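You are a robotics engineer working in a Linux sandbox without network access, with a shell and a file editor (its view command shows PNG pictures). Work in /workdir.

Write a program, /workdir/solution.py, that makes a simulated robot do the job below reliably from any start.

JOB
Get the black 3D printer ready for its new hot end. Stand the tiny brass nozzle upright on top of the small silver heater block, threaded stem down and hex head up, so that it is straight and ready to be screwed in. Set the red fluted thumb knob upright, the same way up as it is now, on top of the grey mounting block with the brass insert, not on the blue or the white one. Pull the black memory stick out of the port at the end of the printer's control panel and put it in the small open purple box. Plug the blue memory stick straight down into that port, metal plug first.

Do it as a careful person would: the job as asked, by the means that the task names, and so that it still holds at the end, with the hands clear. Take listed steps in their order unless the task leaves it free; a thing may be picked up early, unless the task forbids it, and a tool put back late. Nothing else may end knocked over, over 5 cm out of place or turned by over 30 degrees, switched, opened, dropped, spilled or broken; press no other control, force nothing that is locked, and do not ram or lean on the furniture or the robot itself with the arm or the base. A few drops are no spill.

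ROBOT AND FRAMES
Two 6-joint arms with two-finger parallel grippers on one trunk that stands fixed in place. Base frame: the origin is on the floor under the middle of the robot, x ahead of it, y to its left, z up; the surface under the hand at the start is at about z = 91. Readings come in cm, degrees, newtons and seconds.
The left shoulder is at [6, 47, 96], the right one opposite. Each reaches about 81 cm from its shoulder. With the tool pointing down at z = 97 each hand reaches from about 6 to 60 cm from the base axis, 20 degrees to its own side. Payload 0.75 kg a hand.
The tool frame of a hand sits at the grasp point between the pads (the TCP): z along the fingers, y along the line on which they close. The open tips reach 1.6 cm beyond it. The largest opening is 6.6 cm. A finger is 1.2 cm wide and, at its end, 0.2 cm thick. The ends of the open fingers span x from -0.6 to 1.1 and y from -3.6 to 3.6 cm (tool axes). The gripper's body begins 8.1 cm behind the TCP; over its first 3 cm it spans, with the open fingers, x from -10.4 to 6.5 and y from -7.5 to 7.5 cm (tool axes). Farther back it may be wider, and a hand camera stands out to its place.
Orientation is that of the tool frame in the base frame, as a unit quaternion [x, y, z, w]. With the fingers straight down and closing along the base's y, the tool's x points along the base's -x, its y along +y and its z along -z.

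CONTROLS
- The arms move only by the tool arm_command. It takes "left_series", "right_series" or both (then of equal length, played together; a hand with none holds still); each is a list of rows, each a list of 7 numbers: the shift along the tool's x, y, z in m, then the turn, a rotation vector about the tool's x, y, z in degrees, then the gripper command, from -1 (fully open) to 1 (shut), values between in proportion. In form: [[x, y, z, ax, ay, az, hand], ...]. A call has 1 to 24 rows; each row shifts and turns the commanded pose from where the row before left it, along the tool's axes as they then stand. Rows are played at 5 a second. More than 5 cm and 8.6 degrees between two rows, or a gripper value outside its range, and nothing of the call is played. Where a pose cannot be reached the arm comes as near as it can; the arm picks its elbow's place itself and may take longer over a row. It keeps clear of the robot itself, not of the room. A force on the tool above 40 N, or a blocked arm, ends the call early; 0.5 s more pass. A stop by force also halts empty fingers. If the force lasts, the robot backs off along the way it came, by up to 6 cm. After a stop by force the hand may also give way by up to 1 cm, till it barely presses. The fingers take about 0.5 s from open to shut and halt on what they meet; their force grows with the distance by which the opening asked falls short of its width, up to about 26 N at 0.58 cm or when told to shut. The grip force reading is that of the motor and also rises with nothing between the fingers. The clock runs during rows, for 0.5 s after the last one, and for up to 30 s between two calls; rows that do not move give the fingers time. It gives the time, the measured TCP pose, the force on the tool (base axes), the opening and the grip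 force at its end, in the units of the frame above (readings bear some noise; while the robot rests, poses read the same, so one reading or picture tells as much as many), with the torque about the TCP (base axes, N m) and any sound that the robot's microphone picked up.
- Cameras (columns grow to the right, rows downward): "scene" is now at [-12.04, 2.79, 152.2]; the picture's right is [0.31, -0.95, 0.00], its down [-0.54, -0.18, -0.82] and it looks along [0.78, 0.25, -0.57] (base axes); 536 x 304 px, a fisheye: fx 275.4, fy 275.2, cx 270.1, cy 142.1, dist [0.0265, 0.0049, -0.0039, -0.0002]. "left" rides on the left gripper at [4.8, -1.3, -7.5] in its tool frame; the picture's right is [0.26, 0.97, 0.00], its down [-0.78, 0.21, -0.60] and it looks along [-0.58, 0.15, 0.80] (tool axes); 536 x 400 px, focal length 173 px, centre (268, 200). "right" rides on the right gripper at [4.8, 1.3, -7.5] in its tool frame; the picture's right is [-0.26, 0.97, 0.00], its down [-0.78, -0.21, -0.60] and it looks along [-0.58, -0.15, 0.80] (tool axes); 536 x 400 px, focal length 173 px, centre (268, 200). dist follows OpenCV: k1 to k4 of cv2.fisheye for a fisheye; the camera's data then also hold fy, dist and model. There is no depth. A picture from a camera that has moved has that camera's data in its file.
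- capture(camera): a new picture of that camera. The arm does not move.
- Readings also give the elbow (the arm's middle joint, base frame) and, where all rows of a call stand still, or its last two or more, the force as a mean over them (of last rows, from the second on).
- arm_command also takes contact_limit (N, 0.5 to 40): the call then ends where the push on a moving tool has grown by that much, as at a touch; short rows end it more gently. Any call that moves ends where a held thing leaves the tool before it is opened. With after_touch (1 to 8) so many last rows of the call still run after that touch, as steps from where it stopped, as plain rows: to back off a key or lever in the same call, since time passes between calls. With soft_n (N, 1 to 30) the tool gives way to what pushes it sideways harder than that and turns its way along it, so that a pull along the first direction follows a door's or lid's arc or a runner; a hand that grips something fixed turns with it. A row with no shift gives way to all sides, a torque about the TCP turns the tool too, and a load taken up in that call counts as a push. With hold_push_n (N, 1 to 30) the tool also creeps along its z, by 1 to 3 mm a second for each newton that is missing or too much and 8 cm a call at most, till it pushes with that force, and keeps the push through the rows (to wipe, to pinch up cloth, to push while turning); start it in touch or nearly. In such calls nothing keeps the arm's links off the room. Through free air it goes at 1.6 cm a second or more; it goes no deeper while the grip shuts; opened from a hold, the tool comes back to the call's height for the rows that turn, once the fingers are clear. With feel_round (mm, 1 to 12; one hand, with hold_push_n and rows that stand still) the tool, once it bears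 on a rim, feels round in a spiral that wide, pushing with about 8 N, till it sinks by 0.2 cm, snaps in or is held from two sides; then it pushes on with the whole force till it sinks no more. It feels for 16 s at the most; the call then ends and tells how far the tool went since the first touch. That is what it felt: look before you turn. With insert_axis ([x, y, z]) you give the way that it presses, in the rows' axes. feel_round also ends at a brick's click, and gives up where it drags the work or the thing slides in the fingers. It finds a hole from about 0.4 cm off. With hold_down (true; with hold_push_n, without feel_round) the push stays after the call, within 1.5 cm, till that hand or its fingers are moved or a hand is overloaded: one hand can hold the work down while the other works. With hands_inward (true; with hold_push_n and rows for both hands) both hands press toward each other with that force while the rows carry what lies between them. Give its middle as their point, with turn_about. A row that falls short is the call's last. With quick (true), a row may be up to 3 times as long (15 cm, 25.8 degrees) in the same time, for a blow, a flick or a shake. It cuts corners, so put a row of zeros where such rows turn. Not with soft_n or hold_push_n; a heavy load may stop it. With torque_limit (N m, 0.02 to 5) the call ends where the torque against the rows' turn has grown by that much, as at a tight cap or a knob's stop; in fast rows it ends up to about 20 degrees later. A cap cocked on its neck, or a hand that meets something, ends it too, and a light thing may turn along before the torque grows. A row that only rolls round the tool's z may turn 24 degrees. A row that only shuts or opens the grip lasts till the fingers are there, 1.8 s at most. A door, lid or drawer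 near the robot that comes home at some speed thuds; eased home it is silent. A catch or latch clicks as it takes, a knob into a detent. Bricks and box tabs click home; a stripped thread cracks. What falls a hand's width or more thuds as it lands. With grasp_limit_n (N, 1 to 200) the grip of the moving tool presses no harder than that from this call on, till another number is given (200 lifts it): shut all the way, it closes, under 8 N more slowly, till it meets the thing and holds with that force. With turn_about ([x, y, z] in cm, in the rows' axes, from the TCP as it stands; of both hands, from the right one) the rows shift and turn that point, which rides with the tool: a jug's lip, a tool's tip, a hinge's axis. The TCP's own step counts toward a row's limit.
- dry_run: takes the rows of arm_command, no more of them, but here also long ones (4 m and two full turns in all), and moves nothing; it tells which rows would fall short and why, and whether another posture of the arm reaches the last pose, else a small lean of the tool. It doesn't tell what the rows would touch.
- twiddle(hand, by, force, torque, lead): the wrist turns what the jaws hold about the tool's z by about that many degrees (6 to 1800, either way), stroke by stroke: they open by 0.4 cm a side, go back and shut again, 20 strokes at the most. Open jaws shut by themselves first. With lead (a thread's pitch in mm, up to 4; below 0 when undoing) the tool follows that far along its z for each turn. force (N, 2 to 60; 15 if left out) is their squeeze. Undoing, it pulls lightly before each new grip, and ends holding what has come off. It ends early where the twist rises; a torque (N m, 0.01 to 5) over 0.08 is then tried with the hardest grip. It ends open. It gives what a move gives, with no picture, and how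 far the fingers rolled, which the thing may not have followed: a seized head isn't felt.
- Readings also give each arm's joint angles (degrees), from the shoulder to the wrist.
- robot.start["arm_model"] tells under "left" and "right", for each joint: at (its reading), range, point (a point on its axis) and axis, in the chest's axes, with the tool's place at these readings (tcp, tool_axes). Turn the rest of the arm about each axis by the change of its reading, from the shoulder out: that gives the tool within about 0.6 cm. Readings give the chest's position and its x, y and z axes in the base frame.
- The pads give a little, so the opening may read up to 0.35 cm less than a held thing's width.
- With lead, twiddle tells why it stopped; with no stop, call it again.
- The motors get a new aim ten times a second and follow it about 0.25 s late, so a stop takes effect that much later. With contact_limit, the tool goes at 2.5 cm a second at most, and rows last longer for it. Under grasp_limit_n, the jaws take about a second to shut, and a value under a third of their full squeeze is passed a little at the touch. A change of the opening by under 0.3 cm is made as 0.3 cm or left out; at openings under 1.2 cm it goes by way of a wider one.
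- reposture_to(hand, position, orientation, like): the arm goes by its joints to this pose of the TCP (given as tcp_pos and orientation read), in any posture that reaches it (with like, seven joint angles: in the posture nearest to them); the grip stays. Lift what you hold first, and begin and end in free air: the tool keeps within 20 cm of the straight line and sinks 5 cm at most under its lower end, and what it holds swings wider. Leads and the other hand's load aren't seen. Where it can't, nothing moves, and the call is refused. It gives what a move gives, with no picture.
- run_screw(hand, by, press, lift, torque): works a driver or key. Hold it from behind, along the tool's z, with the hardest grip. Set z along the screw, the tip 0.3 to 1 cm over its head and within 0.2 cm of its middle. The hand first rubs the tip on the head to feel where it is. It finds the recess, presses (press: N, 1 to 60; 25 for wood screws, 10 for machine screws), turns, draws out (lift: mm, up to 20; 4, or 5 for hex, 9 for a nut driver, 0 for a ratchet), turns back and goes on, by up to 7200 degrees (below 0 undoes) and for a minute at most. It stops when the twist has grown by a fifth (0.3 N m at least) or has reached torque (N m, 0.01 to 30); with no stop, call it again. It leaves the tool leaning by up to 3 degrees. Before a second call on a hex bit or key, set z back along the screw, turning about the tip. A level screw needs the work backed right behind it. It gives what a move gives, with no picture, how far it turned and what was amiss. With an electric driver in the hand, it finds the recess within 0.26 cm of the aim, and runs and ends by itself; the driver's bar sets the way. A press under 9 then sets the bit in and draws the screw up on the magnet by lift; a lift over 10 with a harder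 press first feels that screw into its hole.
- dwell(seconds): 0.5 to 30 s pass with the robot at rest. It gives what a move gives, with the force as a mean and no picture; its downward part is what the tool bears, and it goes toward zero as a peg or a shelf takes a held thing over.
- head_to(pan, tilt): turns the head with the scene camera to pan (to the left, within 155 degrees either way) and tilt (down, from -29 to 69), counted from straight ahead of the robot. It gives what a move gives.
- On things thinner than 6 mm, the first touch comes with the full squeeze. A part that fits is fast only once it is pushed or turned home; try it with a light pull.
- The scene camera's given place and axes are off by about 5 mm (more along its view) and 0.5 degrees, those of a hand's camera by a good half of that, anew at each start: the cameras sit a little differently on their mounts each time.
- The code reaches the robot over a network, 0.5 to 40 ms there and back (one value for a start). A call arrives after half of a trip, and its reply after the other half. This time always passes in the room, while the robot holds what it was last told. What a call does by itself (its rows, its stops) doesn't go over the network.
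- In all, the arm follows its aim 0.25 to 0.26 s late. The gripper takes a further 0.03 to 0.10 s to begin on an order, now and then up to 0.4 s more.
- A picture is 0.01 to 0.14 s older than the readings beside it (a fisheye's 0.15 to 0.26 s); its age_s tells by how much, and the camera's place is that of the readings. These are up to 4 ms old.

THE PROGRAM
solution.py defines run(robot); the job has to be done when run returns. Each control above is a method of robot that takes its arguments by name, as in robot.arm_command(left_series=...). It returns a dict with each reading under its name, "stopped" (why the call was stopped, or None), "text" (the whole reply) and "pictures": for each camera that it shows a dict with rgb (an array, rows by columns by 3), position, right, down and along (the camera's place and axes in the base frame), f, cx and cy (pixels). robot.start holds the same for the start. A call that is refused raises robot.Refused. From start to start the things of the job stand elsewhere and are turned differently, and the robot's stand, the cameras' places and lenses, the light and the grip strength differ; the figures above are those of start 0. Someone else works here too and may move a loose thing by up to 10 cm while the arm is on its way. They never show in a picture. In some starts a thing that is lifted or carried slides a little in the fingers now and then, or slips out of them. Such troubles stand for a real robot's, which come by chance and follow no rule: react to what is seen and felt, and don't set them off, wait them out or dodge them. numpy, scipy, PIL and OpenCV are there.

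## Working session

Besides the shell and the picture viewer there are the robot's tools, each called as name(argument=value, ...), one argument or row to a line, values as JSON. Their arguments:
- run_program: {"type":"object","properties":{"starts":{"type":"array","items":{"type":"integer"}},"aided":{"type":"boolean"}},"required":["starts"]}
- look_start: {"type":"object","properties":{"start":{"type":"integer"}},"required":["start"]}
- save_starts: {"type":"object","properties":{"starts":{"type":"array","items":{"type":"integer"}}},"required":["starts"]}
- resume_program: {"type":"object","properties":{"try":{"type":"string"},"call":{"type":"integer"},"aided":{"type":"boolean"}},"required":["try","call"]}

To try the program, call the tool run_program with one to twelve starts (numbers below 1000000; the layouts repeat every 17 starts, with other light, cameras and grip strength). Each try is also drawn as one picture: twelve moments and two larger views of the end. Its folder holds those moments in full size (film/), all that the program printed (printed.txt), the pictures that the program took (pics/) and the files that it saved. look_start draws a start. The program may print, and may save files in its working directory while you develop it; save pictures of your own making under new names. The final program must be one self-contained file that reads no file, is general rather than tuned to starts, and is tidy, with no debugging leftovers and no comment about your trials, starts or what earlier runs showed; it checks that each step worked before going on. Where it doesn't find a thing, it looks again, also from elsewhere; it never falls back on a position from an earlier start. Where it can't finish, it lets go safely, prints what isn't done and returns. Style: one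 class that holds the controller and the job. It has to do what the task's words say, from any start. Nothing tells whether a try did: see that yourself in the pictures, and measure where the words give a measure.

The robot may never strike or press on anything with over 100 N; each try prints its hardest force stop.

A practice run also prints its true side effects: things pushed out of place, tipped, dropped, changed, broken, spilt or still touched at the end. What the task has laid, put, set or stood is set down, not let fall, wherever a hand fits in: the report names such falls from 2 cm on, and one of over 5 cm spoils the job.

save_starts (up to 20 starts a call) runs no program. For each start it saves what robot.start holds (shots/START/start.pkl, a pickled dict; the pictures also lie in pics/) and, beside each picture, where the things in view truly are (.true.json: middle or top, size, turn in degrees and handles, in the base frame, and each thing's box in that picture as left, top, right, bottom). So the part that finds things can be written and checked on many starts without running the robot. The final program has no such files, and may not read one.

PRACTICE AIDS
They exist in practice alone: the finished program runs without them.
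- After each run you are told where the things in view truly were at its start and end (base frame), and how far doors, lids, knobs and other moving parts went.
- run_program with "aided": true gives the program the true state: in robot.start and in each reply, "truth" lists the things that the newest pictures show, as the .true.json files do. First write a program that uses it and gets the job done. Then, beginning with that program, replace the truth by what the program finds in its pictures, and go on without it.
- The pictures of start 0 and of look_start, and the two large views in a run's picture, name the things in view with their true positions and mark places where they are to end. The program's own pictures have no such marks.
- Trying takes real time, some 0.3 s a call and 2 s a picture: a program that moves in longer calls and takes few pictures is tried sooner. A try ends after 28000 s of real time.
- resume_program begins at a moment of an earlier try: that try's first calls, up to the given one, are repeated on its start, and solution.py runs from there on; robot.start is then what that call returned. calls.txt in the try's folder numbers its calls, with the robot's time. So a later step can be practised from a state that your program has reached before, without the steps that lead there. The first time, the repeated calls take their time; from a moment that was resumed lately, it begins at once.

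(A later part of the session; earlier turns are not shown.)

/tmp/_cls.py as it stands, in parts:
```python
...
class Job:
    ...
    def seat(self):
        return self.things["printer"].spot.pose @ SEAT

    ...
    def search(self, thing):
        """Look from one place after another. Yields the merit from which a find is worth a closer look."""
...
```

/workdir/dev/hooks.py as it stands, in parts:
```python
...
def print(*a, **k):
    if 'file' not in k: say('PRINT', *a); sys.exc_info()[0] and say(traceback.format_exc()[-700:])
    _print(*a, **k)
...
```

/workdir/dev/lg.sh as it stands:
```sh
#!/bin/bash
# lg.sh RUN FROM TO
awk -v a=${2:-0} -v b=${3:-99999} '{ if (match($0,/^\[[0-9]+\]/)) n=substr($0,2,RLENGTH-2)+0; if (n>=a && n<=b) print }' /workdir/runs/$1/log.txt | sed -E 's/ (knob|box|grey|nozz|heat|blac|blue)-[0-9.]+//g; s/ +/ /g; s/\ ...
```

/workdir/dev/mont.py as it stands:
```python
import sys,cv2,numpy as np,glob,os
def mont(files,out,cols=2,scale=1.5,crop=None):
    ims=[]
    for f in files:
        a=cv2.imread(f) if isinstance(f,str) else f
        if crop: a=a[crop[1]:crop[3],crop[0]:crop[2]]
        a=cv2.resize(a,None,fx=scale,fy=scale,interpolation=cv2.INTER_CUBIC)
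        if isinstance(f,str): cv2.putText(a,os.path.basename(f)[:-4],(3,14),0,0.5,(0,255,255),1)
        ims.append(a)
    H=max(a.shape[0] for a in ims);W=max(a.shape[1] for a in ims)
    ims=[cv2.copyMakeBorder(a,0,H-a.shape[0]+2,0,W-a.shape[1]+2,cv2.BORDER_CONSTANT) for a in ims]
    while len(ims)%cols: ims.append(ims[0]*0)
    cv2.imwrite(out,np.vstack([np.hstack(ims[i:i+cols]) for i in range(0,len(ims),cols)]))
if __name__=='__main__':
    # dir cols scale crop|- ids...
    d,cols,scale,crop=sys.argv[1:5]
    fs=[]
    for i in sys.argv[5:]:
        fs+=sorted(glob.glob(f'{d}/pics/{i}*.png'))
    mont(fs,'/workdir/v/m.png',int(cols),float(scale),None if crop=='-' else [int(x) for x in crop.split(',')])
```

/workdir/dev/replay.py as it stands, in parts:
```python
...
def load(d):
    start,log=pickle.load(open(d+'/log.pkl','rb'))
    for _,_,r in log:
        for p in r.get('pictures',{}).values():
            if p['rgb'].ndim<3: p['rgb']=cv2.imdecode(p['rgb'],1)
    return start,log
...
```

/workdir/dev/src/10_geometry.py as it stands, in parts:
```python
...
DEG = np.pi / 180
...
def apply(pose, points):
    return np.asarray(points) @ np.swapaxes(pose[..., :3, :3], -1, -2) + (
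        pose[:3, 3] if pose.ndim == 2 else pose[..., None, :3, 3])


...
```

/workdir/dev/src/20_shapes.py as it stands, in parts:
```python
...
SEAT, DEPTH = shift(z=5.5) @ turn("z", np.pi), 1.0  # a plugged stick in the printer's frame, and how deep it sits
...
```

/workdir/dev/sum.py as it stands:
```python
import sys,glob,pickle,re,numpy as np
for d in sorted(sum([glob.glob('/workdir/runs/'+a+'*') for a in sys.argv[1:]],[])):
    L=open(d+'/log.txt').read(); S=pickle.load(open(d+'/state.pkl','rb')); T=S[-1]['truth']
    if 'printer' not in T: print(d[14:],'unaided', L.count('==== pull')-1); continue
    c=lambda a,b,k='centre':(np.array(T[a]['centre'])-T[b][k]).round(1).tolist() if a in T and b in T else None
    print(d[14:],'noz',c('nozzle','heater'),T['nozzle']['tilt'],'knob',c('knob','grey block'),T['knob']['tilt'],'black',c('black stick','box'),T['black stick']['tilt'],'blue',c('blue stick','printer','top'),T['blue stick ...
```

```bash
cd /workdir && python3 dev/sum.py 018; W=200 dev/lg.sh 018_start50 50 150 | grep -v "^ \|File\|\^\^\|~~" | head -120
```

```text
018_start40 noz [-0.2, 0.1, 1.6] 0 knob [0.0, 0.1, 2.0] 0 black [0.1, -0.2, 0.0] 90 blue [0.2, 0.0, 2.6] 3 -178.0 rim 1 trouble 0
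018_start41 noz [0.0, -0.1, 1.6] 0 knob [0.0, 0.1, 2.0] 0 black [0.4, 0.3, 0.0] 90 blue [0.1, 0.1, 2.6] 2 -178.0 rim 2 trouble 0
018_start42 noz [-0.1, -0.1, 1.6] 0 knob [0.1, 0.0, 2.0] 0 black [-0.3, 0.1, 0.0] 90 blue [0.1, 0.0, 2.6] 1 -178.0 rim 0 trouble 0
018_start43 noz [-0.1, -0.1, 1.6] 0 knob [0.1, 0.0, 2.0] 0 black [0.6, -0.1, 0.0] 90 blue [0.3, 0.1, 2.7] 6 -180.0 rim 9 trouble 0
018_start44 noz [0.0, 0.1, 1.6] 0 knob [0.0, 0.0, 2.0] 0 black [-0.2, -0.1, 0.0] 90 blue [0.1, 0.0, 2.6] 2 -180.0 rim 0 trouble 0
018_start45 noz [0.1, 0.0, 1.6] 0 knob [0.0, 0.1, 2.0] 0 black [-0.1, -0.4, 0.0] 90 blue [0.1, 0.0, 2.6] 1 -179.0 rim 0 trouble 2
018_start46 noz [0.1, 0.1, 1.6] 0 knob [0.0, 0.0, 2.0] 0 black [-0.1, -0.3, 0.0] 90 blue [0.0, 0.1, 2.6] 1 -178.0 rim 6 trouble 0
018_start47 noz [-0.1, 0.2, 1.6] 0 knob [0.1, 0.0, 2.0] 0 black [0.3, 0.4, 0.0] 90 blue [-0.1, 0.1, 2.6] 4 -179.0 rim 6 trouble 0
018_start48 noz [0.0, -0.1, 1.6] 0 knob [-0.1, 0.1, 2.0] 0 black [0.1, -0.3, 0.0] 90 blue [0.1, 0.1, 2.6] 1 -178.0 rim 2 trouble 0
018_start49 noz [0.0, 0.0, 1.6] 0 knob [-0.1, 0.1, 2.0] 0 black [-0.4, -0.6, 0.0] 90 blue [0.0, 0.0, 2.6] 1 -180.0 rim 2 trouble 0
018_start50 noz [0.0, 0.1, 1.6] 0 knob [0.1, 0.0, 2.0] 0 black [0.1, 0.1, 0.0] 90 blue [0.1, 0.1, 2.6] 2 -178.0 rim 1 trouble 1
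018_start51 noz [0.2, -0.1, 1.6] 0 knob [0.0, 0.2, 2.0] 0 black [0.5, 0.0, 0.0] 90 blue [0.1, 0.0, 2.6] 1 -178.0 rim 0 trouble 1
[50] sank -0.00 of 0.20 tip [47.08 2.18 92.62] F [0.3, -1.0, 7.8] w 0.67 None
[50] lowered nozzle c[47.6, 2.2, 93.1] tilt 2 yaw 19.0 z[92.1, 94.1]
[53] view left prin-0.90 nozz*0.93[-0.46 -0. -0.06] heat*0.74[-0.48 -0. 0.02]
[53] == stands nozzle True nozzle c[47.6, 2.2, 93.1] tilt 0 yaw 19.0 z[92.1, 94.1]
[53] find grey block 0.64
[55] view left prin-0.90
[57] view left prin-0.90
[59] view left prin-0.90 grey*0.64[-0.45 0.02 0.01] nozz*0.93[-0.47 0.01 0.04] heat*0.74[-0.45 -0.02 0.01]
[59] == stands knob False knob c[36.6, 20.5, 92.0] tilt 0 yaw -38.0 z[91.0, 93.0]
[59] ==== stand
[59] plan knob left 2.1 z [0.21 -0.53 -0.82] xz -0.6 -> [0.57 -0.07 -0.82]
[62] view left prin*0.90[-0.49 -0.1] knob*0.92[-0.49 0.01 0.] blue*0.84[-0.45 0.04 0.05] grey*0.74[-0.43 0.02 0.01] nozz*0.93[-0.47 0.01 0.03] heat*0.74[-0.45 -0.02 0.01]
[64] view left F prin*0.90[-0.48 -0.1] knob*0.92[-0.48 0.01 0.01] blue*0.84[-0.44 0.04 0.05] grey*0.74[-0.42 0.02 0.01] nozz*0.93[-0.46 0.01 0.04] heat*0.74[-0.44 -0.02 0.01]
[65] settled [-0.08 -0.04 -0.92 0.56 1.36 -0.28] tip [36.28 20.36 92.43] F [0.9, 1.0, 5.8] w 5.09
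[66] sank 0.79 of 0.67 tip [36.14 20.42 91.65] F [-1.6, 1.3, 3.4] w 5.09 None
[67] sank 0.07 of 0.13 tip [36.12 20.41 91.58] F [0.8, -0.1, 6.6] w 5.09 None
[71] load True slid [0.02 0.05 -0. -0.15 -0.23 0.06] err [-0.49 0.03 -0.01] tilt 0.4 1
[71] view left prin-0.90 grey*0.74[-0.43 0.02 0.01]
[73] load True slid [0.02 -0.04 0.03 -0.07 -0.36 0.07] err [-0.43 -0.03 0.01] tilt 2.8 2
[73] view left prin-0.90
[74] find grey block 0.00
[76] load True slid [-0.01 0. -0.01 -0.04 -0.13 -0.04] err [-0.44 -0. 0.02] tilt 3.8 5
[76] view left prin-0.90
[78] load True slid [0. 0.02 0.01 0.02 -0.39 -0.34] err [-0.52 0.03 0.04] tilt 3.8 5
[78] view left prin-0.90 grey*0.43[-0.91 -0.01 0.]
[80] view scene prin*0.90[-0.4 -0.09] box*0.76[-0.46 -0.11 0.02] blue*0.84[-0.42 0.09 0.06] grey*0.43[-0.8 0.01 0.] heat*0.74[-0.39 0.01 0.01]
[82] load False slid [0. 0. 0. -0. -0. 0.] err [-0.37 0.08 0.] tilt 4.4 6
[82] view left prin-0.90 box*0.82[-0.47 -0.11 0.02] nozz*0.93[-0.42 0.05 0.04] heat*0.74[-0.39 0.01 0.01]
[85] view right prin*0.90[-0.44 -0.08] grey*0.57[-0.69 -0. 0.] nozz*0.93[-0.44 0.03 0.03] heat*0.74[-0.41 0. 0.01]
[89] load True slid [-0.02 -0.02 0. 0.11 -0.6 -0.45] err [-0.44 0.08 0.04] tilt 3.9 6
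[89] view left prin-0.90
[91] load True slid [-0.04 0.03 -0.01 -0.01 -0.81 -0.4] err [-0.47 0.06 0.04] tilt 2.1 5
[91] view left prin-0.90 grey*0.57[-0.42 0.08 0.]
[93] load True slid [0.19 -0.01 0.03 -0.05 8.2 0.05] err [-0.37 -0.01 0.07] tilt 10.6 5
[93] view left prin-0.90 nozz*0.93[-0.43 0.03 0.03] heat*0.74[-0.4 0. 0.]
[95] load False slid [0. 0. 0. -0. -0. 0.] err [-0.37 -0.11 0.53] tilt 20.3 19
[95] view left prin-0.90 box*0.82[-0.44 -0.1 0.02] nozz*0.93[-0.4 0.04 0.04] heat*0.74[-0.37 0.01 0.]
[98] view right prin*0.90[-0.36 -0.06] box*0.85[-0.39 -0.08 0.03] blue*0.84[-0.4 0.11 0.07] grey*0.40[-0.17 0.3 0.] nozz*0.93[-0.38 0.06 0.03] heat*0.74[-0.35 0.03 0.]
[101] load False slid [0. 0. 0. -0. -0. 0.] err [-0.47 0.11 0.54] tilt 1.0 1
[101] view left prin*0.90[-0.37 -0.06] nozz*0.94[-0.38 0.07 0.03] heat*0.74[-0.35 0.03 0.]
[105] view right prin*0.90[-0.33 -0.05] nozz*0.94[-0.35 0.06 0.02] heat*0.74[-0.32 0.03 -0.]
[109] load True slid [0.41 0.02 0.71 -0.19 6.69 0.09] err [-0.33 -0.08 -0.02] tilt 27.4 23
[109] view left prin*0.90[-0.34 -0.04] blue*0.84[-0.4 0.1 0.06] nozz*0.94[-0.36 0.06 0.02]
[113] view right F prin-0.90 blue*0.84[-0.41 0.09 0.07] nozz*0.94[-0.37 0.05 0.01] heat*0.77[-0.34 0.02 0.]
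[116] load True slid [-0.03 0.02 -0. -0.15 -0.62 0.1] err [-0.27 0.08 -0.03] tilt 26.7 23
[116] view left prin*0.90[-0.37 -0.05] nozz*0.94[-0.37 0.04 0.01] heat*0.77[-0.34 0.02 0.]
[120] view right F prin-0.90 blue*0.84[-0.42 0.07 0.07] grey*0.43[-0.32 0.2 0.]
[123] STOP stopped in row 13 (left hand): the held thing left the tool; the commanded pose is now the measured one clock: 280.9
[123] PRINT Trouble: the knob slipped out of the fingers.
RuntimeError: the knob slipped out of the fingers

[123] find knob 0.00
[125] view left F prin*0.90[-0.38 -0.05] knob*0.89[-0.39 -0.02 -0.] blue*0.84[-0.42 0.07 0.07] heat*0.77[-0.35 0.01 0.]
[125] == stands knob False knob c[31.4, 23.2, 92.0] tilt 0 yaw 2.0 z[91.0, 93.0]
[125] ==== stand
[125] find grey block 0.43
[127] view left prin-0.90 grey*0.61[-0.4 0.12 0.01]
[129] view left prin-0.90
[131] view left prin-0.90
[133] view left prin-0.90 nozz*0.94[-0.38 0.04 0.] heat*0.77[-0.36 0.01 -0.]
[136] view left prin*0.90[-0.39 -0.05] knob*0.92[-0.4 -0.04 0.] box*0.85[-0.38 -0.09 0.02] blue*0.84[-0.42 0.06 0.06] grey*0.74[-0.41 0.1 0.] nozz*0.94[-0.38 0.04 0.01] heat*0.77[-0.36 0.01 0.]
[138] view left F prin*0.90[-0.38 -0.05] knob*0.92[-0.39 -0.05 0.01] box*0.85[-0.37 -0.09 0.01] blue*0.84[-0.41 0.05 0.06] grey*0.74[-0.4 0.1 -0.] nozz*0.94[-0.38 0.04 0.01] heat*0.77[-0.35 0.01 0.01]
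[139] settled [-0.19 0.11 -0.94 1.25 1.45 -0.52] tip [31.26 22.85 92.45] F [-0.7, -0.3, 6.3] w 5.09
[140] sank 0.65 of 0.69 tip [31.21 22.93 91.8] F [0.1, -1.6, 6.1] w 5.09 None
[141] sank 0.43 of 0.28 tip [31.11 23.11 91.37] F [-4.3, 4.4, 5.0] w 5.09 None
[145] load True slid [0.02 0.04 0. -0.07 -0.22 0.12] err [-0.42 0.15 0.] tilt 0.4 1
[145] view left prin-0.90 grey*0.74[-0.42 0.1 -0.]
[147] load True slid [-0.02 0.03 -0.03 -0.04 -0.29 0.] err [-0.5 0.14 0.05] tilt 2.8 2
[147] view left prin-0.90
[148] settled [-0.05 0. -0.64 0.27 0.64 0.05] tip [64.23 18.04 93.98] F [-12.8, 7.8, -0.2] w 3.65
[149] sank 0.48 of 0.54 tip [64.25 18.01 93.5] F [-14.3, 9.3, 0.0] w 3.65 None
[150] sank -0.01 of 0.20 tip [64.31 18.01 93.51] F [-0.2, -1.5, 4.4] w 3.65 None
[150] lowered knob c[64.5, 17.9, 94.1] tilt 1 yaw 77.0 z[93.1, 95.2]
```

```bash
cd /workdir && for s in 43 46 47; do echo "=== $s"; n=$(grep -m1 "==== insert" runs/018_start$s/log.txt | sed 's/^\[\([0-9]*\)\].*/\1/'); W=170 dev/lg.sh 018_start$s $n 999 | grep -v "sank\|view\|settled\|zero\|final"; done
```

```text
=== 43
[115] ==== insert
[118] load True slid [0.04 -0. -0.07 0.18 0.91 0.04] err [-0.47 -0.3 0.07] tilt 1.4 1
[120] load True slid [0. -0.02 0. 0.11 -0.17 0.07] err [-0.56 -0.25 0.13] tilt 2.6 3
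[120] port (array([-0.43, -0.31, 0.01]), array([-0.01, 0.02, 0.]))
[128] landed [0.05 0.05 1.05] aim [-0.11 -0.05]
[129] load True slid [0.03 -0.01 0.01 0.14 -0.01 -0.01] err [-0.51 -0.3 0.04] tilt 0.6 1
[129] foot True before [0.03 0.04 1.05] after [0.14 0.03 1.01] axis [-2.28 -0.12] (array([0.1, 0. , 3.6]), 1)
[129] ==== pull
[140] landed [-0.2 -0.13 0.97] aim [-0.17 -0.05]
[141] load True slid [0.02 -0.01 -0.06 0.1 0.62 0.07] err [-0.5 -0.37 0.03] tilt 1.3 2
[141] foot True before [-0.24 -0.12 1.03] after [-0.18 -0.12 1.01] axis [0.26 -0.11] (array([-0.1, -0.1, 3.6]), 2)
[141] ==== pull
[151] landed [-0.13 -0.08 1.] aim [-0.1 0.02]
[152] load True slid [0.02 -0.02 -0.05 0.05 0.47 0.07] err [-0.56 -0.32 0.05] tilt 0.5 2
[152] foot True before [-0.17 -0.08 1.04] after [-0.17 -0.08 1.02] axis [0.45 0.22] (array([0. , -0.1, 3.6]), 2)
[152] ==== pull
[162] landed [0.06 0.15 1.06] aim [-0.04 0.07]
[163] load True slid [0.04 0.02 -0.03 0.02 0.44 0.15] err [-0.59 -0.4 0.08] tilt 0.9 2
[163] foot True before [0.02 0.18 1.08] after [0.17 0.17 1.] axis [-2.28 -0.87] (array([0.2, 0.2, 3.6]), 2)
[163] ==== pull
[181] landed [0.13 0.02 -0.01] aim [-0.11 0.01]
[181] ==== push_home
[187] load True slid [0.01 0. -0.1 0.14 0.79 0.13] err [-0.46 -0.36 0.05] tilt 1.5 4
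[190] truth: blue stick c[51.2, -14.5, 99.1] tilt 5 yaw -178.0 z[96.5, 101.8]
[192] plugged at [-0.01 -0.03 0.06 -2.13 5.4 0.72] blue stick c[51.2, -14.5, 99.1] tilt 5 yaw -178.0 z[96.5, 101.8]
[192] == plugged blue stick True blue stick c[51.2, -14.5, 99.1] tilt 5 yaw -178.0 z[96.5, 101.8]
[197] == stands nozzle True nozzle c[52.8, 7.6, 93.1] tilt 0 yaw -159.0 z[92.1, 94.1]
[197] == stands knob True knob c[59.7, -0.5, 94.0] tilt 0 yaw 45.0 z[93.0, 95.0]
[200] == stowed black stick True black stick c[39.5, -18.8, 92.3] tilt 90 yaw -17.0 z[91.4, 93.2]
[202] plugged at [-0.11 -0.1 0.55 0. 1.47 2.11] blue stick c[51.2, -14.5, 99.1] tilt 5 yaw -178.0 z[96.5, 101.8]
[202] == plugged blue stick False blue stick c[51.2, -14.5, 99.1] tilt 5 yaw -178.0 z[96.5, 101.8]
[202] ==== plug
[211] ==== pull
[215] ==== insert
[217] load True slid [-0.08 0.01 -0.13 0.13 0.32 0.17] err [-0.6 -0.28 0.14] tilt 0.4 4
[219] load True slid [0.03 0.01 -0.02 0.02 0.42 0.17] err [-0.62 -0.28 0.15] tilt 2.6 3
[219] port (array([-0.42, -0.32, 0.01]), array([-0. , 0.01, 0.]))
[225] landed [-0.08 -0.05 1.11] aim [-0.1 -0.06]
[226] load True slid [-0.01 -0.05 -0.04 0.29 0.2 -0.11] err [-0.6 -0.34 0.16] tilt 0.3 3
[226] foot True before [-0.09 -0.1 1.15] after [0.04 -0.12 1.04] axis [-1.51 -0.07] (array([0.1, -0.1, 3.6]), 3)
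[226] ==== pull
[235] landed [-0.04 0.03 0.97] aim [-0.12 -0.]
[236] load True slid [0. -0.03 -0.08 0.33 0.46 -0.07] err [-0.56 -0.32 0.14] tilt 0.7 5
[236] foot True before [-0.08 0.01 1.04] after [-0.02 -0. 1.02] axis [-0.17 0.46] (array([0.1, 0. , 3.5]), 5)
[236] ==== pull
[244] landed [-0.04 0.06 1.01] aim [-0.11 0.01]
[245] load True slid [0.07 0.02 -0.04 0.16 0.82 0.06] err [-0.63 -0.37 0.13] tilt 0.4 5
[245] foot True before [-0.11 0.08 1.03] after [-0.05 0.07 1.02] axis [-0.65 -0.17] (array([0.1, 0.1, 3.5]), 5)
[245] ==== pull
[257] landed [0.14 0.02 0.57] aim [-0.08 -0.01]
[257] ==== push_home
[267] load True slid [0.02 -0.06 -0.08 0.42 0.7 -0.1] err [-0.55 -0.33 0.04] tilt 1.7 7
[270] truth: blue stick c[51.3, -14.5, 99.2] tilt 7 yaw -179.0 z[96.5, 101.9]
[272] plugged at [-0.09 -0.09 0.6 -0.1 2.73 1.61] blue stick c[51.3, -14.5, 99.2] tilt 7 yaw -179.0 z[96.5, 101.9]
[272] == plugged blue stick False blue stick c[51.3, -14.5, 99.2] tilt 7 yaw -179.0 z[96.5, 101.9]
[272] ==== plug
[281] ==== pull
[285] ==== insert
[287] load True slid [-0.12 -0. -0.14 0.28 0.3 -0.03] err [-0.63 -0.31 0.16] tilt 0.5 6
[289] load True slid [0.03 0.02 -0.03 0.03 0.64 0.13] err [-0.66 -0.31 0.11] tilt 2.3 4
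[289] port (array([-0.42, -0.32, 0.01]), array([-0. , 0.02, 0.]))
[305] landed [0.06 0.14 0.15] aim [-0.1 -0.05]
[305] ==== push_home
[311] load True slid [0.05 -0.07 -0.01 0.45 0.57 -0.34] err [-0.63 -0.26 0.03] tilt 1.5 6
[314] truth: blue stick c[51.3, -14.5, 99.2] tilt 6 yaw -180.0 z[96.5, 101.8]
[314] ==== unload
[316] plugged at [0. 0. 0.09 -2.86 6.21 -0.05] blue stick c[51.3, -14.5, 99.2] tilt 6 yaw -180.0 z[96.5, 101.8]
[316] == plugged blue stick True blue stick c[51.3, -14.5, 99.2] tilt 6 yaw -180.0 z[96.5, 101.8]
[316] ==== unload
[316] ==== unload
[317] PRINT The printer is ready.
[317] PRINT calls 317 pics 56 clock 476 real 699 cpu 32
=== 46
[113] ==== insert
[116] load True slid [0.1 -0.03 0.04 -0.34 0.98 0.02] err [-0.04 -0.15 -0.22] tilt 0.4 0
[118] load True slid [0.01 0.01 -0. -0.31 0.35 -0.13] err [-0.05 -0.09 -0.29] tilt 3.1 3
[118] port False
[124] landed [-0.09 -0. 0.73] aim [-0.09 -0.08]
[125] load True slid [-0.02 0.01 -0.02 -0.18 -0.09 -0.07] err [-0.05 -0.13 -0.25] tilt 0.4 1
[125] foot True before [-0.11 -0.01 0.74] after [-0.1 -0.05 0.97] axis [0.53 0.3] (array([-0.2, -0.1, 3.6]), 1)
[125] ==== pull
[133] landed [0.02 -0.04 1.] aim [-0.05 -0.06]
[134] load True slid [-0.02 0.03 0.03 -0.17 -0.46 -0.05] err [-0.04 -0.19 -0.03] tilt 0.1 1
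[134] foot True before [0.01 -0.07 0.96] after [-0.04 -0.08 0.98] axis [0.78 0.19] (array([-0.1, -0.1, 3.6]), 1)
[134] ==== pull
[146] landed [0.08 0.01 0.72] aim [-0.03 -0.03]
[147] load True slid [0.01 0.02 0.02 0.02 0.18 -0.03] err [-0.07 -0.25 0.02] tilt 0.3 1
[147] foot True before [0.09 -0.01 0.71] after [0.09 -0.05 0.98] axis [0.26 -0.28] (array([0. , 0. , 3.3]), 1)
[147] ==== pull
[158] landed [-0.05 -0.05 1.2] aim [-0.07 -0.01]
[159] load True slid [-0.15 -0.04 0.41 0.03 0.22 -0.02] err [-0.04 -0.23 -0.22] tilt 0.5 1
[159] foot True before [-0.07 -0. 0.77] after [-0.07 -0.02 0.98] axis [-0.27 -0.09] (array([-0.2, 0. , 3.6]), 1)
[159] ==== pull
[170] landed [-0.07 0.13 1.] aim [-0.04 -0.]
[171] load True slid [0.01 0.01 0.02 -0.1 0.35 0.02] err [-0.02 -0.21 -0.] tilt 0.3 1
[171] foot True before [-0.06 0.12 0.98] after [-0.09 0.12 0.98] axis [0.4 -0.21] (array([-0.2, 0.1, 3.6]), 1)
[171] ==== pull
[182] landed [-0.03 -0.24 0.99] aim [-0.01 -0.05]
[183] load True slid [0.01 -0.02 0. -0.04 0.38 -0.04] err [-0.08 -0.16 0.01] tilt 0.4 1
[183] foot True before [-0.02 -0.22 0.99] after [-0.03 -0.22 0.98] axis [-0.03 -0.32] (array([-0.1, -0.3, 3.6]), 1)
[183] ==== pull
[195] landed [0.07 0.06 0.64] aim [0.01 0.04]
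[195] ==== push_home
[207] load True slid [-0. -0.01 0.02 -0.02 -0.13 -0.06] err [0.01 -0.21 -0.06] tilt 1.6 1
[210] truth: blue stick c[46.0, -9.5, 99.1] tilt 1 yaw -178.0 z[96.5, 101.7]
[213] plugged at [-0.01 0.04 0.04 -1.78 1.71 0.35] blue stick c[46.0, -9.5, 99.1] tilt 1 yaw -178.0 z[96.5, 101.7]
[213] == plugged blue stick True blue stick c[46.0, -9.5, 99.1] tilt 1 yaw -178.0 z[96.5, 101.7]
[218] == stands nozzle True nozzle c[59.7, 16.8, 93.1] tilt 0 yaw 148.0 z[92.1, 94.1]
[218] == stands knob True knob c[53.4, 21.7, 94.0] tilt 0 yaw 62.0 z[93.0, 95.0]
[220] == stowed black stick True black stick c[32.8, -10.5, 92.3] tilt 90 yaw -109.0 z[91.4, 93.2]
[225] plugged at [-0.05 -0.03 -0.02 0.21 1.43 -8.12] blue stick c[46.0, -9.5, 99.1] tilt 1 yaw -178.0 z[96.5, 101.7]
[225] == plugged blue stick True blue stick c[46.0, -9.5, 99.1] tilt 1 yaw -178.0 z[96.5, 101.7]
[225] ==== unload
[227] ==== unload
[227] PRINT The printer is ready.
[227] PRINT calls 227 pics 49 clock 365 real 551 cpu 37
=== 47
[115] ==== insert
[118] load True slid [0.09 -0. 0. -0.1 0.62 0.14] err [0.01 0.21 -0.03] tilt 1.0 1
[120] load True slid [0.02 0.05 -0.01 -0.19 0.2 0.21] err [-0.11 0.21 -0.05] tilt 3.1 3
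[120] port (array([-0.13, 0.2 , -0.]), array([-0.01, 0. , 0.]))
[127] landed [-0.05 -0.17 0.94] aim [-0.1 -0.08]
[128] load True slid [0.05 -0.02 -0.02 0.02 0.56 -0.02] err [-0.11 0.21 -0.06] tilt 0.5 1
[128] foot True before [-0.1 -0.2 0.95] after [-0.22 -0.2 1.] axis [2.2 0.14] (array([-0.1, -0.2, 3.6]), 1)
[128] ==== pull
[138] landed [0. -0.1 0.91] aim [-0.01 0.]
[139] load True slid [-0.01 -0.01 -0.04 0.03 0.23 -0.04] err [-0.12 0.19 -0.05] tilt 0.4 3
[139] foot True before [-0.01 -0.11 0.95] after [-0.11 -0.11 1.] axis [1.81 0.15] (array([0. , -0.1, 3.6]), 3)
[139] ==== pull
[153] landed [0.04 0.07 1.13] aim [0.02 0.05]
[154] load False slid [0. 0. 0. 0. -0. -0.] err [-0.19 0.16 0.13] tilt 0.2 5
[154] foot False before [0.03 0.08 1.11] after [0.03 0.08 1.11] axis [-0.09 -0.25] (array([0.1, 0.1, 3.6]), 5)
[154] ==== pull
[164] landed [0.02 0.07 1.1] aim [0. 0.02]
[165] load False slid [0. 0. 0. 0. -0. -0.] err [-0.1 0.16 0.1] tilt 0.2 5
[165] foot False before [0. 0.08 1.08] after [0. 0.08 1.08] axis [-0.1 -0.17] (array([0. , 0.1, 3.6]), 5)
[165] ==== pull
[178] landed [0.05 0.06 1.1] aim [-0.01 -0.01]
[179] load False slid [0. 0. 0. 0. -0. -0.] err [-0.17 0.15 0.09] tilt 0.3 5
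[179] foot False before [0.04 0.07 1.08] after [0.04 0.07 1.08] axis [-0.11 -0.32] (array([0.1, 0.1, 3.6]), 5)
[179] ==== pull
[193] landed [0.19 0.11 1.09] aim [-0.04 -0.04]
[194] load False slid [0. 0. 0. 0. -0. -0.] err [-0.14 0.21 0.09] tilt 0.3 5
[194] foot False before [0.18 0.11 1.08] after [0.18 0.11 1.08] axis [-0.34 -0.09] (array([0.2, 0.1, 3.6]), 5)
[194] ==== pull
[213] landed [-0.15 0.03 0.17] aim [-0.12 -0.08]
[213] ==== push_home
[219] load False slid [0. 0. 0. 0. -0. -0.] err [-0.07 0.14 0.15] tilt 0.8 4
[222] truth: blue stick c[45.9, -9.5, 99.1] tilt 4 yaw -179.0 z[96.5, 101.8]
[224] plugged at [0. -0.03 0.04 -2.86 -0.39 -0.66] blue stick c[45.9, -9.5, 99.1] tilt 4 yaw -179.0 z[96.5, 101.8]
[224] == plugged blue stick True blue stick c[45.9, -9.5, 99.1] tilt 4 yaw -179.0 z[96.5, 101.8]
[229] == stands nozzle True nozzle c[42.0, 12.9, 93.1] tilt 0 yaw -71.0 z[92.1, 94.1]
[229] == stands knob True knob c[59.9, 4.2, 94.0] tilt 0 yaw -26.0 z[93.0, 95.0]
[232] == stowed black stick True black stick c[33.7, -9.7, 92.3] tilt 90 yaw 41.0 z[91.4, 93.2]
[235] plugged at [0.04 0.1 -0.07 1.42 -0.12 0.17] blue stick c[45.9, -9.5, 99.1] tilt 4 yaw -179.0 z[96.5, 101.8]
[235] == plugged blue stick True blue stick c[45.9, -9.5, 99.1] tilt 4 yaw -179.0 z[96.5, 101.8]
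[235] ==== unload
[237] ==== unload
[237] PRINT The printer is ready.
[237] PRINT calls 237 pics 45 clock 374 real 558 cpu 33
```

```bash
cd /workdir && cat > /tmp/t1.py <<'E'
exec(open('/workdir/dev/lib.py').read())
import re
for d in sorted(glob.glob('/workdir/runs/017*')+glob.glob('/workdir/runs/018*')):
    L=open(d+'/log.txt').read(); S=pickle.load(open(d+'/state.pkl','rb'))
    for m in re.finditer(r'\[(\d+)\] ==== push_home',L):
        n=int(m.group(1)); s=next(s for s in S if s['call']>n)
        if not s['load']: continue
        P=s['tool']@s['load'][1]; seat=s['things']['printer']@SEAT
        t=s['truth']['blue stick']; fin=re.search(r'truth: blue stick (.*)',L[m.end():]).group(1)
        print(d[14:],'foot',(P-seat)[:3,3].round(2),'z4',(apply(P,(0,0,4.2))-seat[:3,3])[:2].round(2),'axis',(P[:2,2]/DEG).round(1),'| true',(np.array(t['centre'])-s['truth']['printer']['top']).round(1),t['tilt'],'| after',fin.split('tilt')[1][:3], [k for k in t.keys()][:0])
print(t)
E
python3 /tmp/t1.py; cat dev/src/30_vision.py
```

```text
017_start20 foot [-0.    0.05 -0.11] z4 [-0.01  0.14] axis [-0.   1.3] | true [0.  0.1 2.6] 2 | after  2  []
017_start21 foot [0.07 0.07 0.02] z4 [0.14 0.23] axis [0.9 2.2] | true [0.1 0.1 2.6] 3 | after  3  []
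017_start25 foot [ 0.17  0.12 -0.01] z4 [0.17 0.24] axis [0.  1.6] | true [0.1 0.1 2.6] 2 | after  2  []
017_start26 foot [ 0.18  0.04 -0.  ] z4 [0.22 0.09] axis [0.6 0.6] | true [0.2 0.1 2.6] 3 | after  3  []
017_start28 foot [0.01 0.06 0.14] z4 [0.13 0.07] axis [1.6 0.2] | true [0.1 0.  2.6] 2 | after  2  []
017_start28 foot [0.04 0.06 0.05] z4 [0.09 0.14] axis [0.7 1. ] | true [0.1 0.1 2.6] 2 | after  2  []
017_start29 foot [ 0.18  0.06 -0.12] z4 [0.25 0.16] axis [1.  1.4] | true [0.1 0.  2.6] 1 | after  1  []
017_start30 foot [0.08 0.12 0.03] z4 [0.14 0.21] axis [0.7 1.2] | true [0.1 0.1 2.6] 2 | after  2  []
017_start31 foot [ 0.07  0.04 -0.1 ] z4 [0.18 0.1 ] axis [1.6 0.9] | true [0.  0.1 2.6] 1 | after  1  []
017_start32 foot [0.   0.06 0.02] z4 [0.13 0.13] axis [1.7 1. ] | true [0.1 0.1 2.6] 2 | after  2  []
017_start33 foot [ 0.14  0.05 -0.09] z4 [0.16 0.14] axis [0.2 1.1] | true [0.  0.  2.6] 1 | after  1  []
017_start34 foot [ 0.04  0.18 -0.01] z4 [0.06 0.26] axis [0.3 1.1] | true [0.1 0.1 2.6] 2 | after  2  []
017_start39 foot [-0.09  0.06  0.14] z4 [-0.03  0.04] axis [ 0.9 -0.3] | true [0.  0.  2.6] 0 | after  0  []
018_start40 foot [-0.02  0.09  0.08] z4 [0.09 0.17] axis [1.5 1.1] | true [0.2 0.1 2.6] 3 | after  3  []
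018_start41 foot [0.1  0.02 0.03] z4 [0.05 0.14] axis [-0.7  1.5] | true [0.1 0.1 2.6] 3 | after  2  []
018_start42 foot [-0.03  0.04  0.11] z4 [-0.02  0.12] axis [0.1 1.1] | true [0.1 0.1 2.6] 1 | after  1  []
018_start43 foot [0.1  0.04 0.05] z4 [0.18 0.11] axis [1.1 1. ] | true [0.2 0.1 2.6] 4 | after  5  []
018_start43 foot [0.11 0.06 0.14] z4 [0.19 0.16] axis [1.1 1.3] | true [0.3 0.1 2.7] 7 | after  7  []
018_start43 foot [0.06 0.12 0.13] z4 [0.1  0.23] axis [0.6 1.4] | true [0.3 0.1 2.7] 6 | after  6  []
018_start44 foot [-0.01  0.04  0.01] z4 [0.11 0.04] axis [ 1.7 -0.1] | true [0.1 0.  2.6] 2 | after  2  []
018_start45 foot [0.03 0.05 0.05] z4 [0.14 0.11] axis [1.5 0.8] | true [0.1 0.  2.6] 1 | after  1  []
018_start46 foot [ 0.16  0.05 -0.08] z4 [0.17 0.17] axis [0.2 1.5] | true [0.  0.1 2.6] 1 | after  1  []
018_start47 foot [-0.07  0.02  0.15] z4 [-0.06  0.07] axis [0.2 0.8] | true [-0.1  0.1  2.6] 4 | after  4  []
018_start48 foot [ 0.06  0.09 -0.04] z4 [0.25 0.12] axis [2.7 0.4] | true [0.1 0.1 2.6] 1 | after  1  []
018_start49 foot [0.01 0.06 0.11] z4 [0.06 0.13] axis [0.7 0.9] | true [0.  0.  2.6] 1 | after  1  []
018_start50 foot [-0.    0.06  0.03] z4 [0.1  0.14] axis [1.3 1.2] | true [0.1 0.1 2.6] 2 | after  2  []
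018_start51 foot [ 0.05  0.19 -0.01] z4 [0.1 0.2] axis [0.6 0.2] | true [0.1 0.1 2.6] 1 | after  1  []
{'name': 'blue memory stick', 'centre': [46.1, -9.5, 99.1], 'size': [1.8, 0.9, 5.2], 'yaw': -180.0, 'tilt': 1, 'foot_top_z': [96.5, 101.7]}
# ---------------------------------------------------------------- vision

SURE = 0.74  # the merit from which a thing counts as found


def make_view(name, picture):
    """A picture with its colours scaled so that the bench is white, and its lens."""
    image = picture["rgb"].astype(np.float32)
    smooth = cv2.blur(image, (5, 5))
    upper = smooth[:len(smooth) * 2 // 3].reshape(-1, 3)
    level = upper.min(1)
    bench = upper[(level >= 0.8 * np.percentile(level, 97)) & (level >= 0.6 * upper.max(1))]
    white = np.median(bench, 0) if len(bench) else np.full(3, 200.0)
    axes = Rotation.from_matrix(np.transpose([picture[key] for key in ("right", "down", "along")]))
    return SimpleNamespace(
        camera=name, image=image / white.astype(np.float32), size=np.array(image.shape[1::-1]),
        read=frame(axes.as_matrix(), picture["position"]), sightings=[],
        focal=np.array([picture["f"], picture.get("fy", picture["f"])]),
        centre=np.array([picture["cx"], picture["cy"]]) - 0.5,
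        fisheye=np.array(picture["dist"]) if picture.get("model") == "fisheye" else None)


def project(view, points):
    """Pixels at which points of the base frame show."""
    points = (points - view.pose[:3, 3]) @ view.pose[:3, :3]
    flat = points[..., :2] / np.maximum(points[..., 2:], 0.05)
    if view.fisheye is not None:
        radius = np.maximum(norm(flat), 1e-9)
        angle = np.arctan(radius)
        flat = flat * (angle * np.polyval([*view.fisheye[::-1], 1], angle ** 2) / radius)[..., None]
    return flat * view.focal + view.centre


def sight_line(view, pixels):
    """Unit directions in which pixels look."""
    flat = (np.asarray(pixels, float) - view.centre) / view.focal
    if view.fisheye is not None:
        angle = radius = np.maximum(norm(flat), 1e-9)
        for _ in range(5):
            angle = radius / np.polyval([*view.fisheye[::-1], 1], angle ** 2)
        flat = flat * (np.tan(np.minimum(angle, 1.5)) / radius)[..., None]
    return unit(np.concatenate([flat, np.ones_like(flat[..., :1])], -1)) @ view.pose[:3, :3].T


def on_level(view, pixels, height):
    """Where the sight lines of pixels come down to a height."""
    rays, eye = sight_line(view, pixels), view.pose[:3, 3]
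    return eye + rays * (height - eye[2]) / np.minimum(rays[..., 2:], -1e-3)


def in_sight(view, points, screens=()):
    """Which points lie inside the picture and behind none of the screens."""
    pixels = project(view, points)
    inside = ((pixels >= 3) & (pixels <= view.size - 4)).all(-1)
    return inside & ~hidden(screens, view.pose[:3, 3], points) if len(points) else inside


def sample(image, pixels):
    grid = np.asarray(pixels, np.float32).reshape(-1, pixels.shape[-2], 2)
    values = cv2.remap(image, grid, None, cv2.INTER_LINEAR, borderMode=cv2.BORDER_REPLICATE)
    return values.reshape(pixels.shape[:-1] + image.shape[2:])


def likeness(colours, paint):
    """Which colours lie within a paint's range."""
    hue, saturation, value = np.moveaxis(cv2.cvtColor(colours, cv2.COLOR_RGB2HSV), -1, 0)
    hues, saturations, values = (np.transpose(paint[key]) for key in ("hue", "saturation", "value"))
    return ((np.abs((hue - hues[0] + 180) % 360 - 180) <= hues[1]) & (value >= values[0]) & (value <= values[1])
            & (saturation >= saturations[0]) & (saturation <= saturations[1]))


def outline(view, shape, pose, screens=(), spacing=1.5):
    """Points along the visible edges of a shape at a pose, and the share of it that is in sight.

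    Each has its place on the shape, its pixel, the outward normal there, the pixel of its
    part's middle and that part's paint.
    """
    eye, found = apply(invert(pose), view.pose[:3, 3]), []
    for part in shape:
        if part.paint is None:
            continue
        facing = (part.planes @ np.r_[eye, 1] > 0)[part.faces]
        shown = facing[:, 0] != facing[:, 1]
        if not PAINTS[part.paint]["signed"]:
            shown |= facing.all(1) & (np.prod(part.planes[part.faces, :3], 1).sum(1) < 0.5) & (len(part.planes) == 6)
        ends = part.points[part.ends[shown]]
        tips = project(view, apply(pose, ends))
        run = tips[:, 1] - tips[:, 0]
        counts = np.diff(np.round(np.r_[0, np.cumsum(np.minimum(norm(run) / spacing, 25))])).astype(int)
        edge = np.repeat(np.arange(len(ends)), counts)
        share = (np.arange(len(edge)) - (np.cumsum(counts) - counts)[edge] + 0.5) / counts[edge]
        points = ends[edge, 0] + share[:, None] * (ends[edge, 1] - ends[edge, 0])
        pixels, middle = project(view, apply(pose, points)), project(view, apply(pose, part.middle))
        normals = unit(run[edge, ::-1] * (1, -1))
        normals *= np.sign((normals * (pixels - middle)).sum(1, keepdims=True))
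        keep = np.ones(len(points), bool)
        for other in shape:
            if other is not part and len(points):
                entry = crossing(other, eye, points, 0.01)
                merges = other.paint == part.paint and PAINTS[part.paint]["signed"]
                keep &= entry == np.inf if merges else entry > 1 - 0.1 / norm(eye - part.middle)
        shared = {key: np.repeat([value], keep.sum(), 0) for key, value in {**PAINTS[part.paint], "middle": middle}.items()}
        found.append(dict(points=points[keep], pixels=pixels[keep], normals=normals[keep], **shared))
    edges = SimpleNamespace(**{key: np.concatenate([part[key] for part in found]) for key in found[0]})
    visible = in_sight(view, apply(pose, edges.points), screens)
    return select(edges, visible), visible.sum() / max(len(visible), 1)


def select(edges, keep):
    return SimpleNamespace(**{name: values[keep] for name, values in vars(edges).items()})


def trace(view, edges, reach):
    """How far outward each edge point shows in the picture (px), and how strongly."""
    steps = np.arange(-reach - 1, reach + 1.01, 0.5)
    colours = sample(view.image, edges.pixels[:, None] + steps[:, None] * edges.normals[:, None])
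    profile = np.einsum("nsc,nc->ns", colours, edges.mix)
    slope = (profile[:, :-3] - profile[:, 3:]) / 1.5
    slope = np.where(edges.signed[:, None], slope, np.abs(slope))
    steps = (steps[:-3] + steps[3:]) / 2
    best = (slope * np.exp(-0.5 * (steps / reach) ** 2)).argmax(1)
    rows = np.arange(len(best))
    for _ in range(2):
        best = np.clip(best, 1, len(steps) - 2)
        best += (slope[rows, best + 1] > slope[rows, best]).astype(int) - (slope[rows, best - 1] > slope[rows, best])
    best = np.clip(best, 1, len(steps) - 2)
    before, peak, after = (slope[rows, best + k] for k in (-1, 0, 1))
    vertex = 0.5 * (after - before) / np.maximum(2 * peak - before - after, 1e-6)
    return steps[best] + 0.5 * np.clip(vertex, -1, 1), np.where(np.abs(vertex) <= 1, peak, 0)


def misfit(view, edges, pose, tolerance):
    """Weighted misses of traced edge points, and their rates for a twist of the shape."""
    points = apply(pose, edges.points)
    pixels = project(view, points + 1e-3 * np.eye(4, 3, -1)[:, None])
    miss = ((edges.pixels - pixels[0]) * edges.normals).sum(1)
    pull = ((pixels[1:] - pixels[0]) * edges.normals).sum(2).T / 1e-3
    rows = np.c_[pull, np.cross(points, pull), miss]
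    weight = edges.weight / (1 + (miss / tolerance) ** 2)
    rows -= 0.7 * np.outer(edges.signed, (weight * edges.signed) @ rows) / ((weight @ edges.signed) + 1e-9)
    rows *= np.sqrt(weight)[:, None]
    return rows[:, :6], rows[:, 6]


def fit(view, shape, pose, spread, screens=(), reaches=(2.5, 2, 1.5)):
    """Lay a shape's outline on the picture's edges; spread is the doubt in pose (a covariance)."""
    prior, step = np.linalg.inv(spread), np.zeros(6)
    for reach in reaches:
        edges, visible = outline(view, shape, nudge(pose, step), screens)
        if len(edges.points) < 6:
            return None
        offset, strength = trace(view, edges, reach)
        edges.pixels += (offset + edges.inset)[:, None] * edges.normals
        edges.weight = np.clip(strength / 0.06 - 0.4, 0, 1) * min(1, 40 / len(offset)) / 0.5 ** 2
        for _ in range(2):
            rates, miss = misfit(view, edges, nudge(pose, step), reach / 3)
            rates = rates @ adjoint(shift(*pose[:3, 3] + step[:3]))
            step += np.linalg.solve(rates.T @ rates + prior, rates.T @ miss - prior @ step)
    pose = nudge(pose, step)
    miss = ((edges.pixels - project(view, apply(pose, edges.points))) * edges.normals).sum(1)
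    support = np.mean(np.clip(strength / 0.06 - 0.4, 0, 1) * np.exp(-0.5 * (miss / 0.8) ** 2))
    inside = likeness(sample(view.image, (0.7 * edges.pixels + 0.3 * edges.middle)[None]), vars(edges))[0]
    around = likeness(1.2 * sample(view.image, (edges.pixels + 3 * edges.normals)[None]), vars(edges))[0]
    score = support * inside.mean() * (1 - 0.7 * np.mean(around & edges.signed))
    return SimpleNamespace(pose=pose, edges=edges, visible=visible, support=support, score=score,
                           strain=step @ prior @ step, spread=np.linalg.inv(rates.T @ rates + prior))


def fit_held(view, load, sunk, angle, length, degrees):
    """Fit a held thing as if it had sunk and swung between the pads, give or take a length and some degrees."""
    pad = view.tool @ shift(*PAD - 0.6 * Z)
    pose = shift(z=-sunk) @ pad @ turn("y", angle * DEG) @ invert(pad) @ view.tool @ load.pose
    axes = adjoint(shift(*-pose[:3, 3]) @ pad)
    spread = axes @ doubt((length, 0.035, length), (0.4, degrees, 0.4)) @ axes.T + doubt((0, 0, length), 0)
    return fit(view, load.thing.held_shape, pose, spread, view.screens, (3, 2, 1.5))


def slide(view, edges, radius):
    """The shift (px) within a radius at which an outline lies best on edges, and how well."""
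    edges = select(edges, slice(None, None, 1 + len(edges.points) // 50))
    steps = np.arange(-int(radius), int(radius) + 1.0)
    shifts = np.stack(np.meshgrid(steps, steps), -1).reshape(-1, 2)
    shifts = shifts[norm(shifts) <= radius]
    pixels = edges.pixels + shifts[:, None]
    change = sample(view.image, pixels - edges.normals) - sample(view.image, pixels + edges.normals)
    slope = (change * edges.mix).sum(2) / 2
    slope = np.where(edges.signed, slope, np.abs(slope))
    score = (slope / (np.abs(slope) + 0.08)).mean(1)
    return shifts[score.argmax()], score.max()


def doubt(length, degrees):
    """Covariance of a pose from its deviations along and about the base's axes."""
    return np.diag(np.r_[np.broadcast_to(length, 3), np.broadcast_to(degrees, 3) * DEG] ** 2)


def scale(view, point):
    """Pixels to a cm at a point."""
    return view.focal[0] / norm(point - view.pose[:3, 3])


def blobs(view, thing, grid, allowed, count=5):
    """Points of a grid on the bench at which a patch of a thing's colour and size shows."""
    paint = PAINTS["orange" if thing.name == "printer" else thing.shape[0].paint]
    points = grid + apply(thing.rests[0][0], thing.centre)[2] * Z
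    pixels = project(view, points)
    colours = sample(cv2.GaussianBlur(view.image, (0, 0), 0.5), pixels)
    plan = (likeness(colours, paint) & ((pixels >= 0) & (pixels < view.size)).all(-1)).astype(np.float32)
    cells = thing.reach / norm(grid[0, 1] - grid[0, 0])
    around = plan
    if not paint["signed"]:
        grey = np.clip(colours.mean(2) * 200, 0, 255).astype(np.uint8)
        ground = cv2.medianBlur(grey, int(5 * cells) | 1)
        around = np.clip(cv2.absdiff(grey, ground) / 16, 0, 1)
        plan = around * plan * (ground > 145) * np.where(grey > ground, 0.4, 1)
    response = cv2.GaussianBlur(plan, (0, 0), 0.6 * cells) - cv2.GaussianBlur(around, (0, 0), 1.5 * cells)
    peaks = (response == cv2.dilate(response, np.ones((int(3 * cells) | 1,) * 2))) & (response > 0.07) & allowed
    return points[peaks][np.argsort(-response[peaks])[:count]]


def bare_bench(view, grid):
    """Which points of a grid show plain bench, with nothing else near them."""
    pixels = project(view, grid)
    colours = sample(view.image, pixels)
    grey = cv2.GaussianBlur(colours.mean(2), (0, 0), 1)
    plain = (likeness(colours, PAINTS["bench"]) & (np.abs(grey - cv2.GaussianBlur(grey, (0, 0), 4)) < 0.035)
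             & ((pixels >= 0) & (pixels < view.size)).all(-1) & (scale(view, grid) > 3))
    return cv2.erode(plain.astype(np.uint8), np.ones((9, 9))) > 0


def match(view, thing, point, ground, screens):
    """The best fit of a thing that rests at the height of ground and shows about at a point.

    Unless it has tumbled, its usual way of resting is favoured.
    """
    pixel, fits = project(view, point), []
    loose = doubt((0.5, 0.5, 0.015 * norm(point - view.pose[:3, 3])), (2, 2, 8))
    for poses in thing.rests:
        height, ranked = ground + apply(poses[0], thing.centre)[2], []
        for pose in poses:
            start = shift(*on_level(view, pixel, height)[:2], ground) @ pose
            edges, visible = outline(view, thing.shape, start, screens)
            if visible > 0.5 and len(edges.points) >= 6:
                step, score = slide(view, edges, min(1.5 + 0.45 * thing.reach * scale(view, point), 10))
                ranked.append((score, shift(*on_level(view, pixel + step, height)[:2], ground) @ pose))
        for _, pose in sorted(ranked, key=lambda entry: -entry[0])[:3]:
            found = fit(view, thing.shape, pose, loose, screens)
            if found:
                place = on_level(view, project(view, apply(found.pose, thing.centre)), height)
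                found.rest = (shift(*place) @ turn("z", pose_error(pose, found.pose)[5])
                              @ shift(*-apply(pose, thing.centre)) @ pose)
                found.score *= 1 if thing.tumbled or poses is thing.rests[0] else 0.78
                fits.append(found)
    return max(fits, key=lambda found: found.score, default=None)


def merit(view, thing, found):
    """How far a fit can be trusted: the more, the nearer and the less hidden the thing."""
    return found.score * min(1, scale(view, found.pose[:3, 3]) / 8, 0.2 + found.visible) ** 0.4
```

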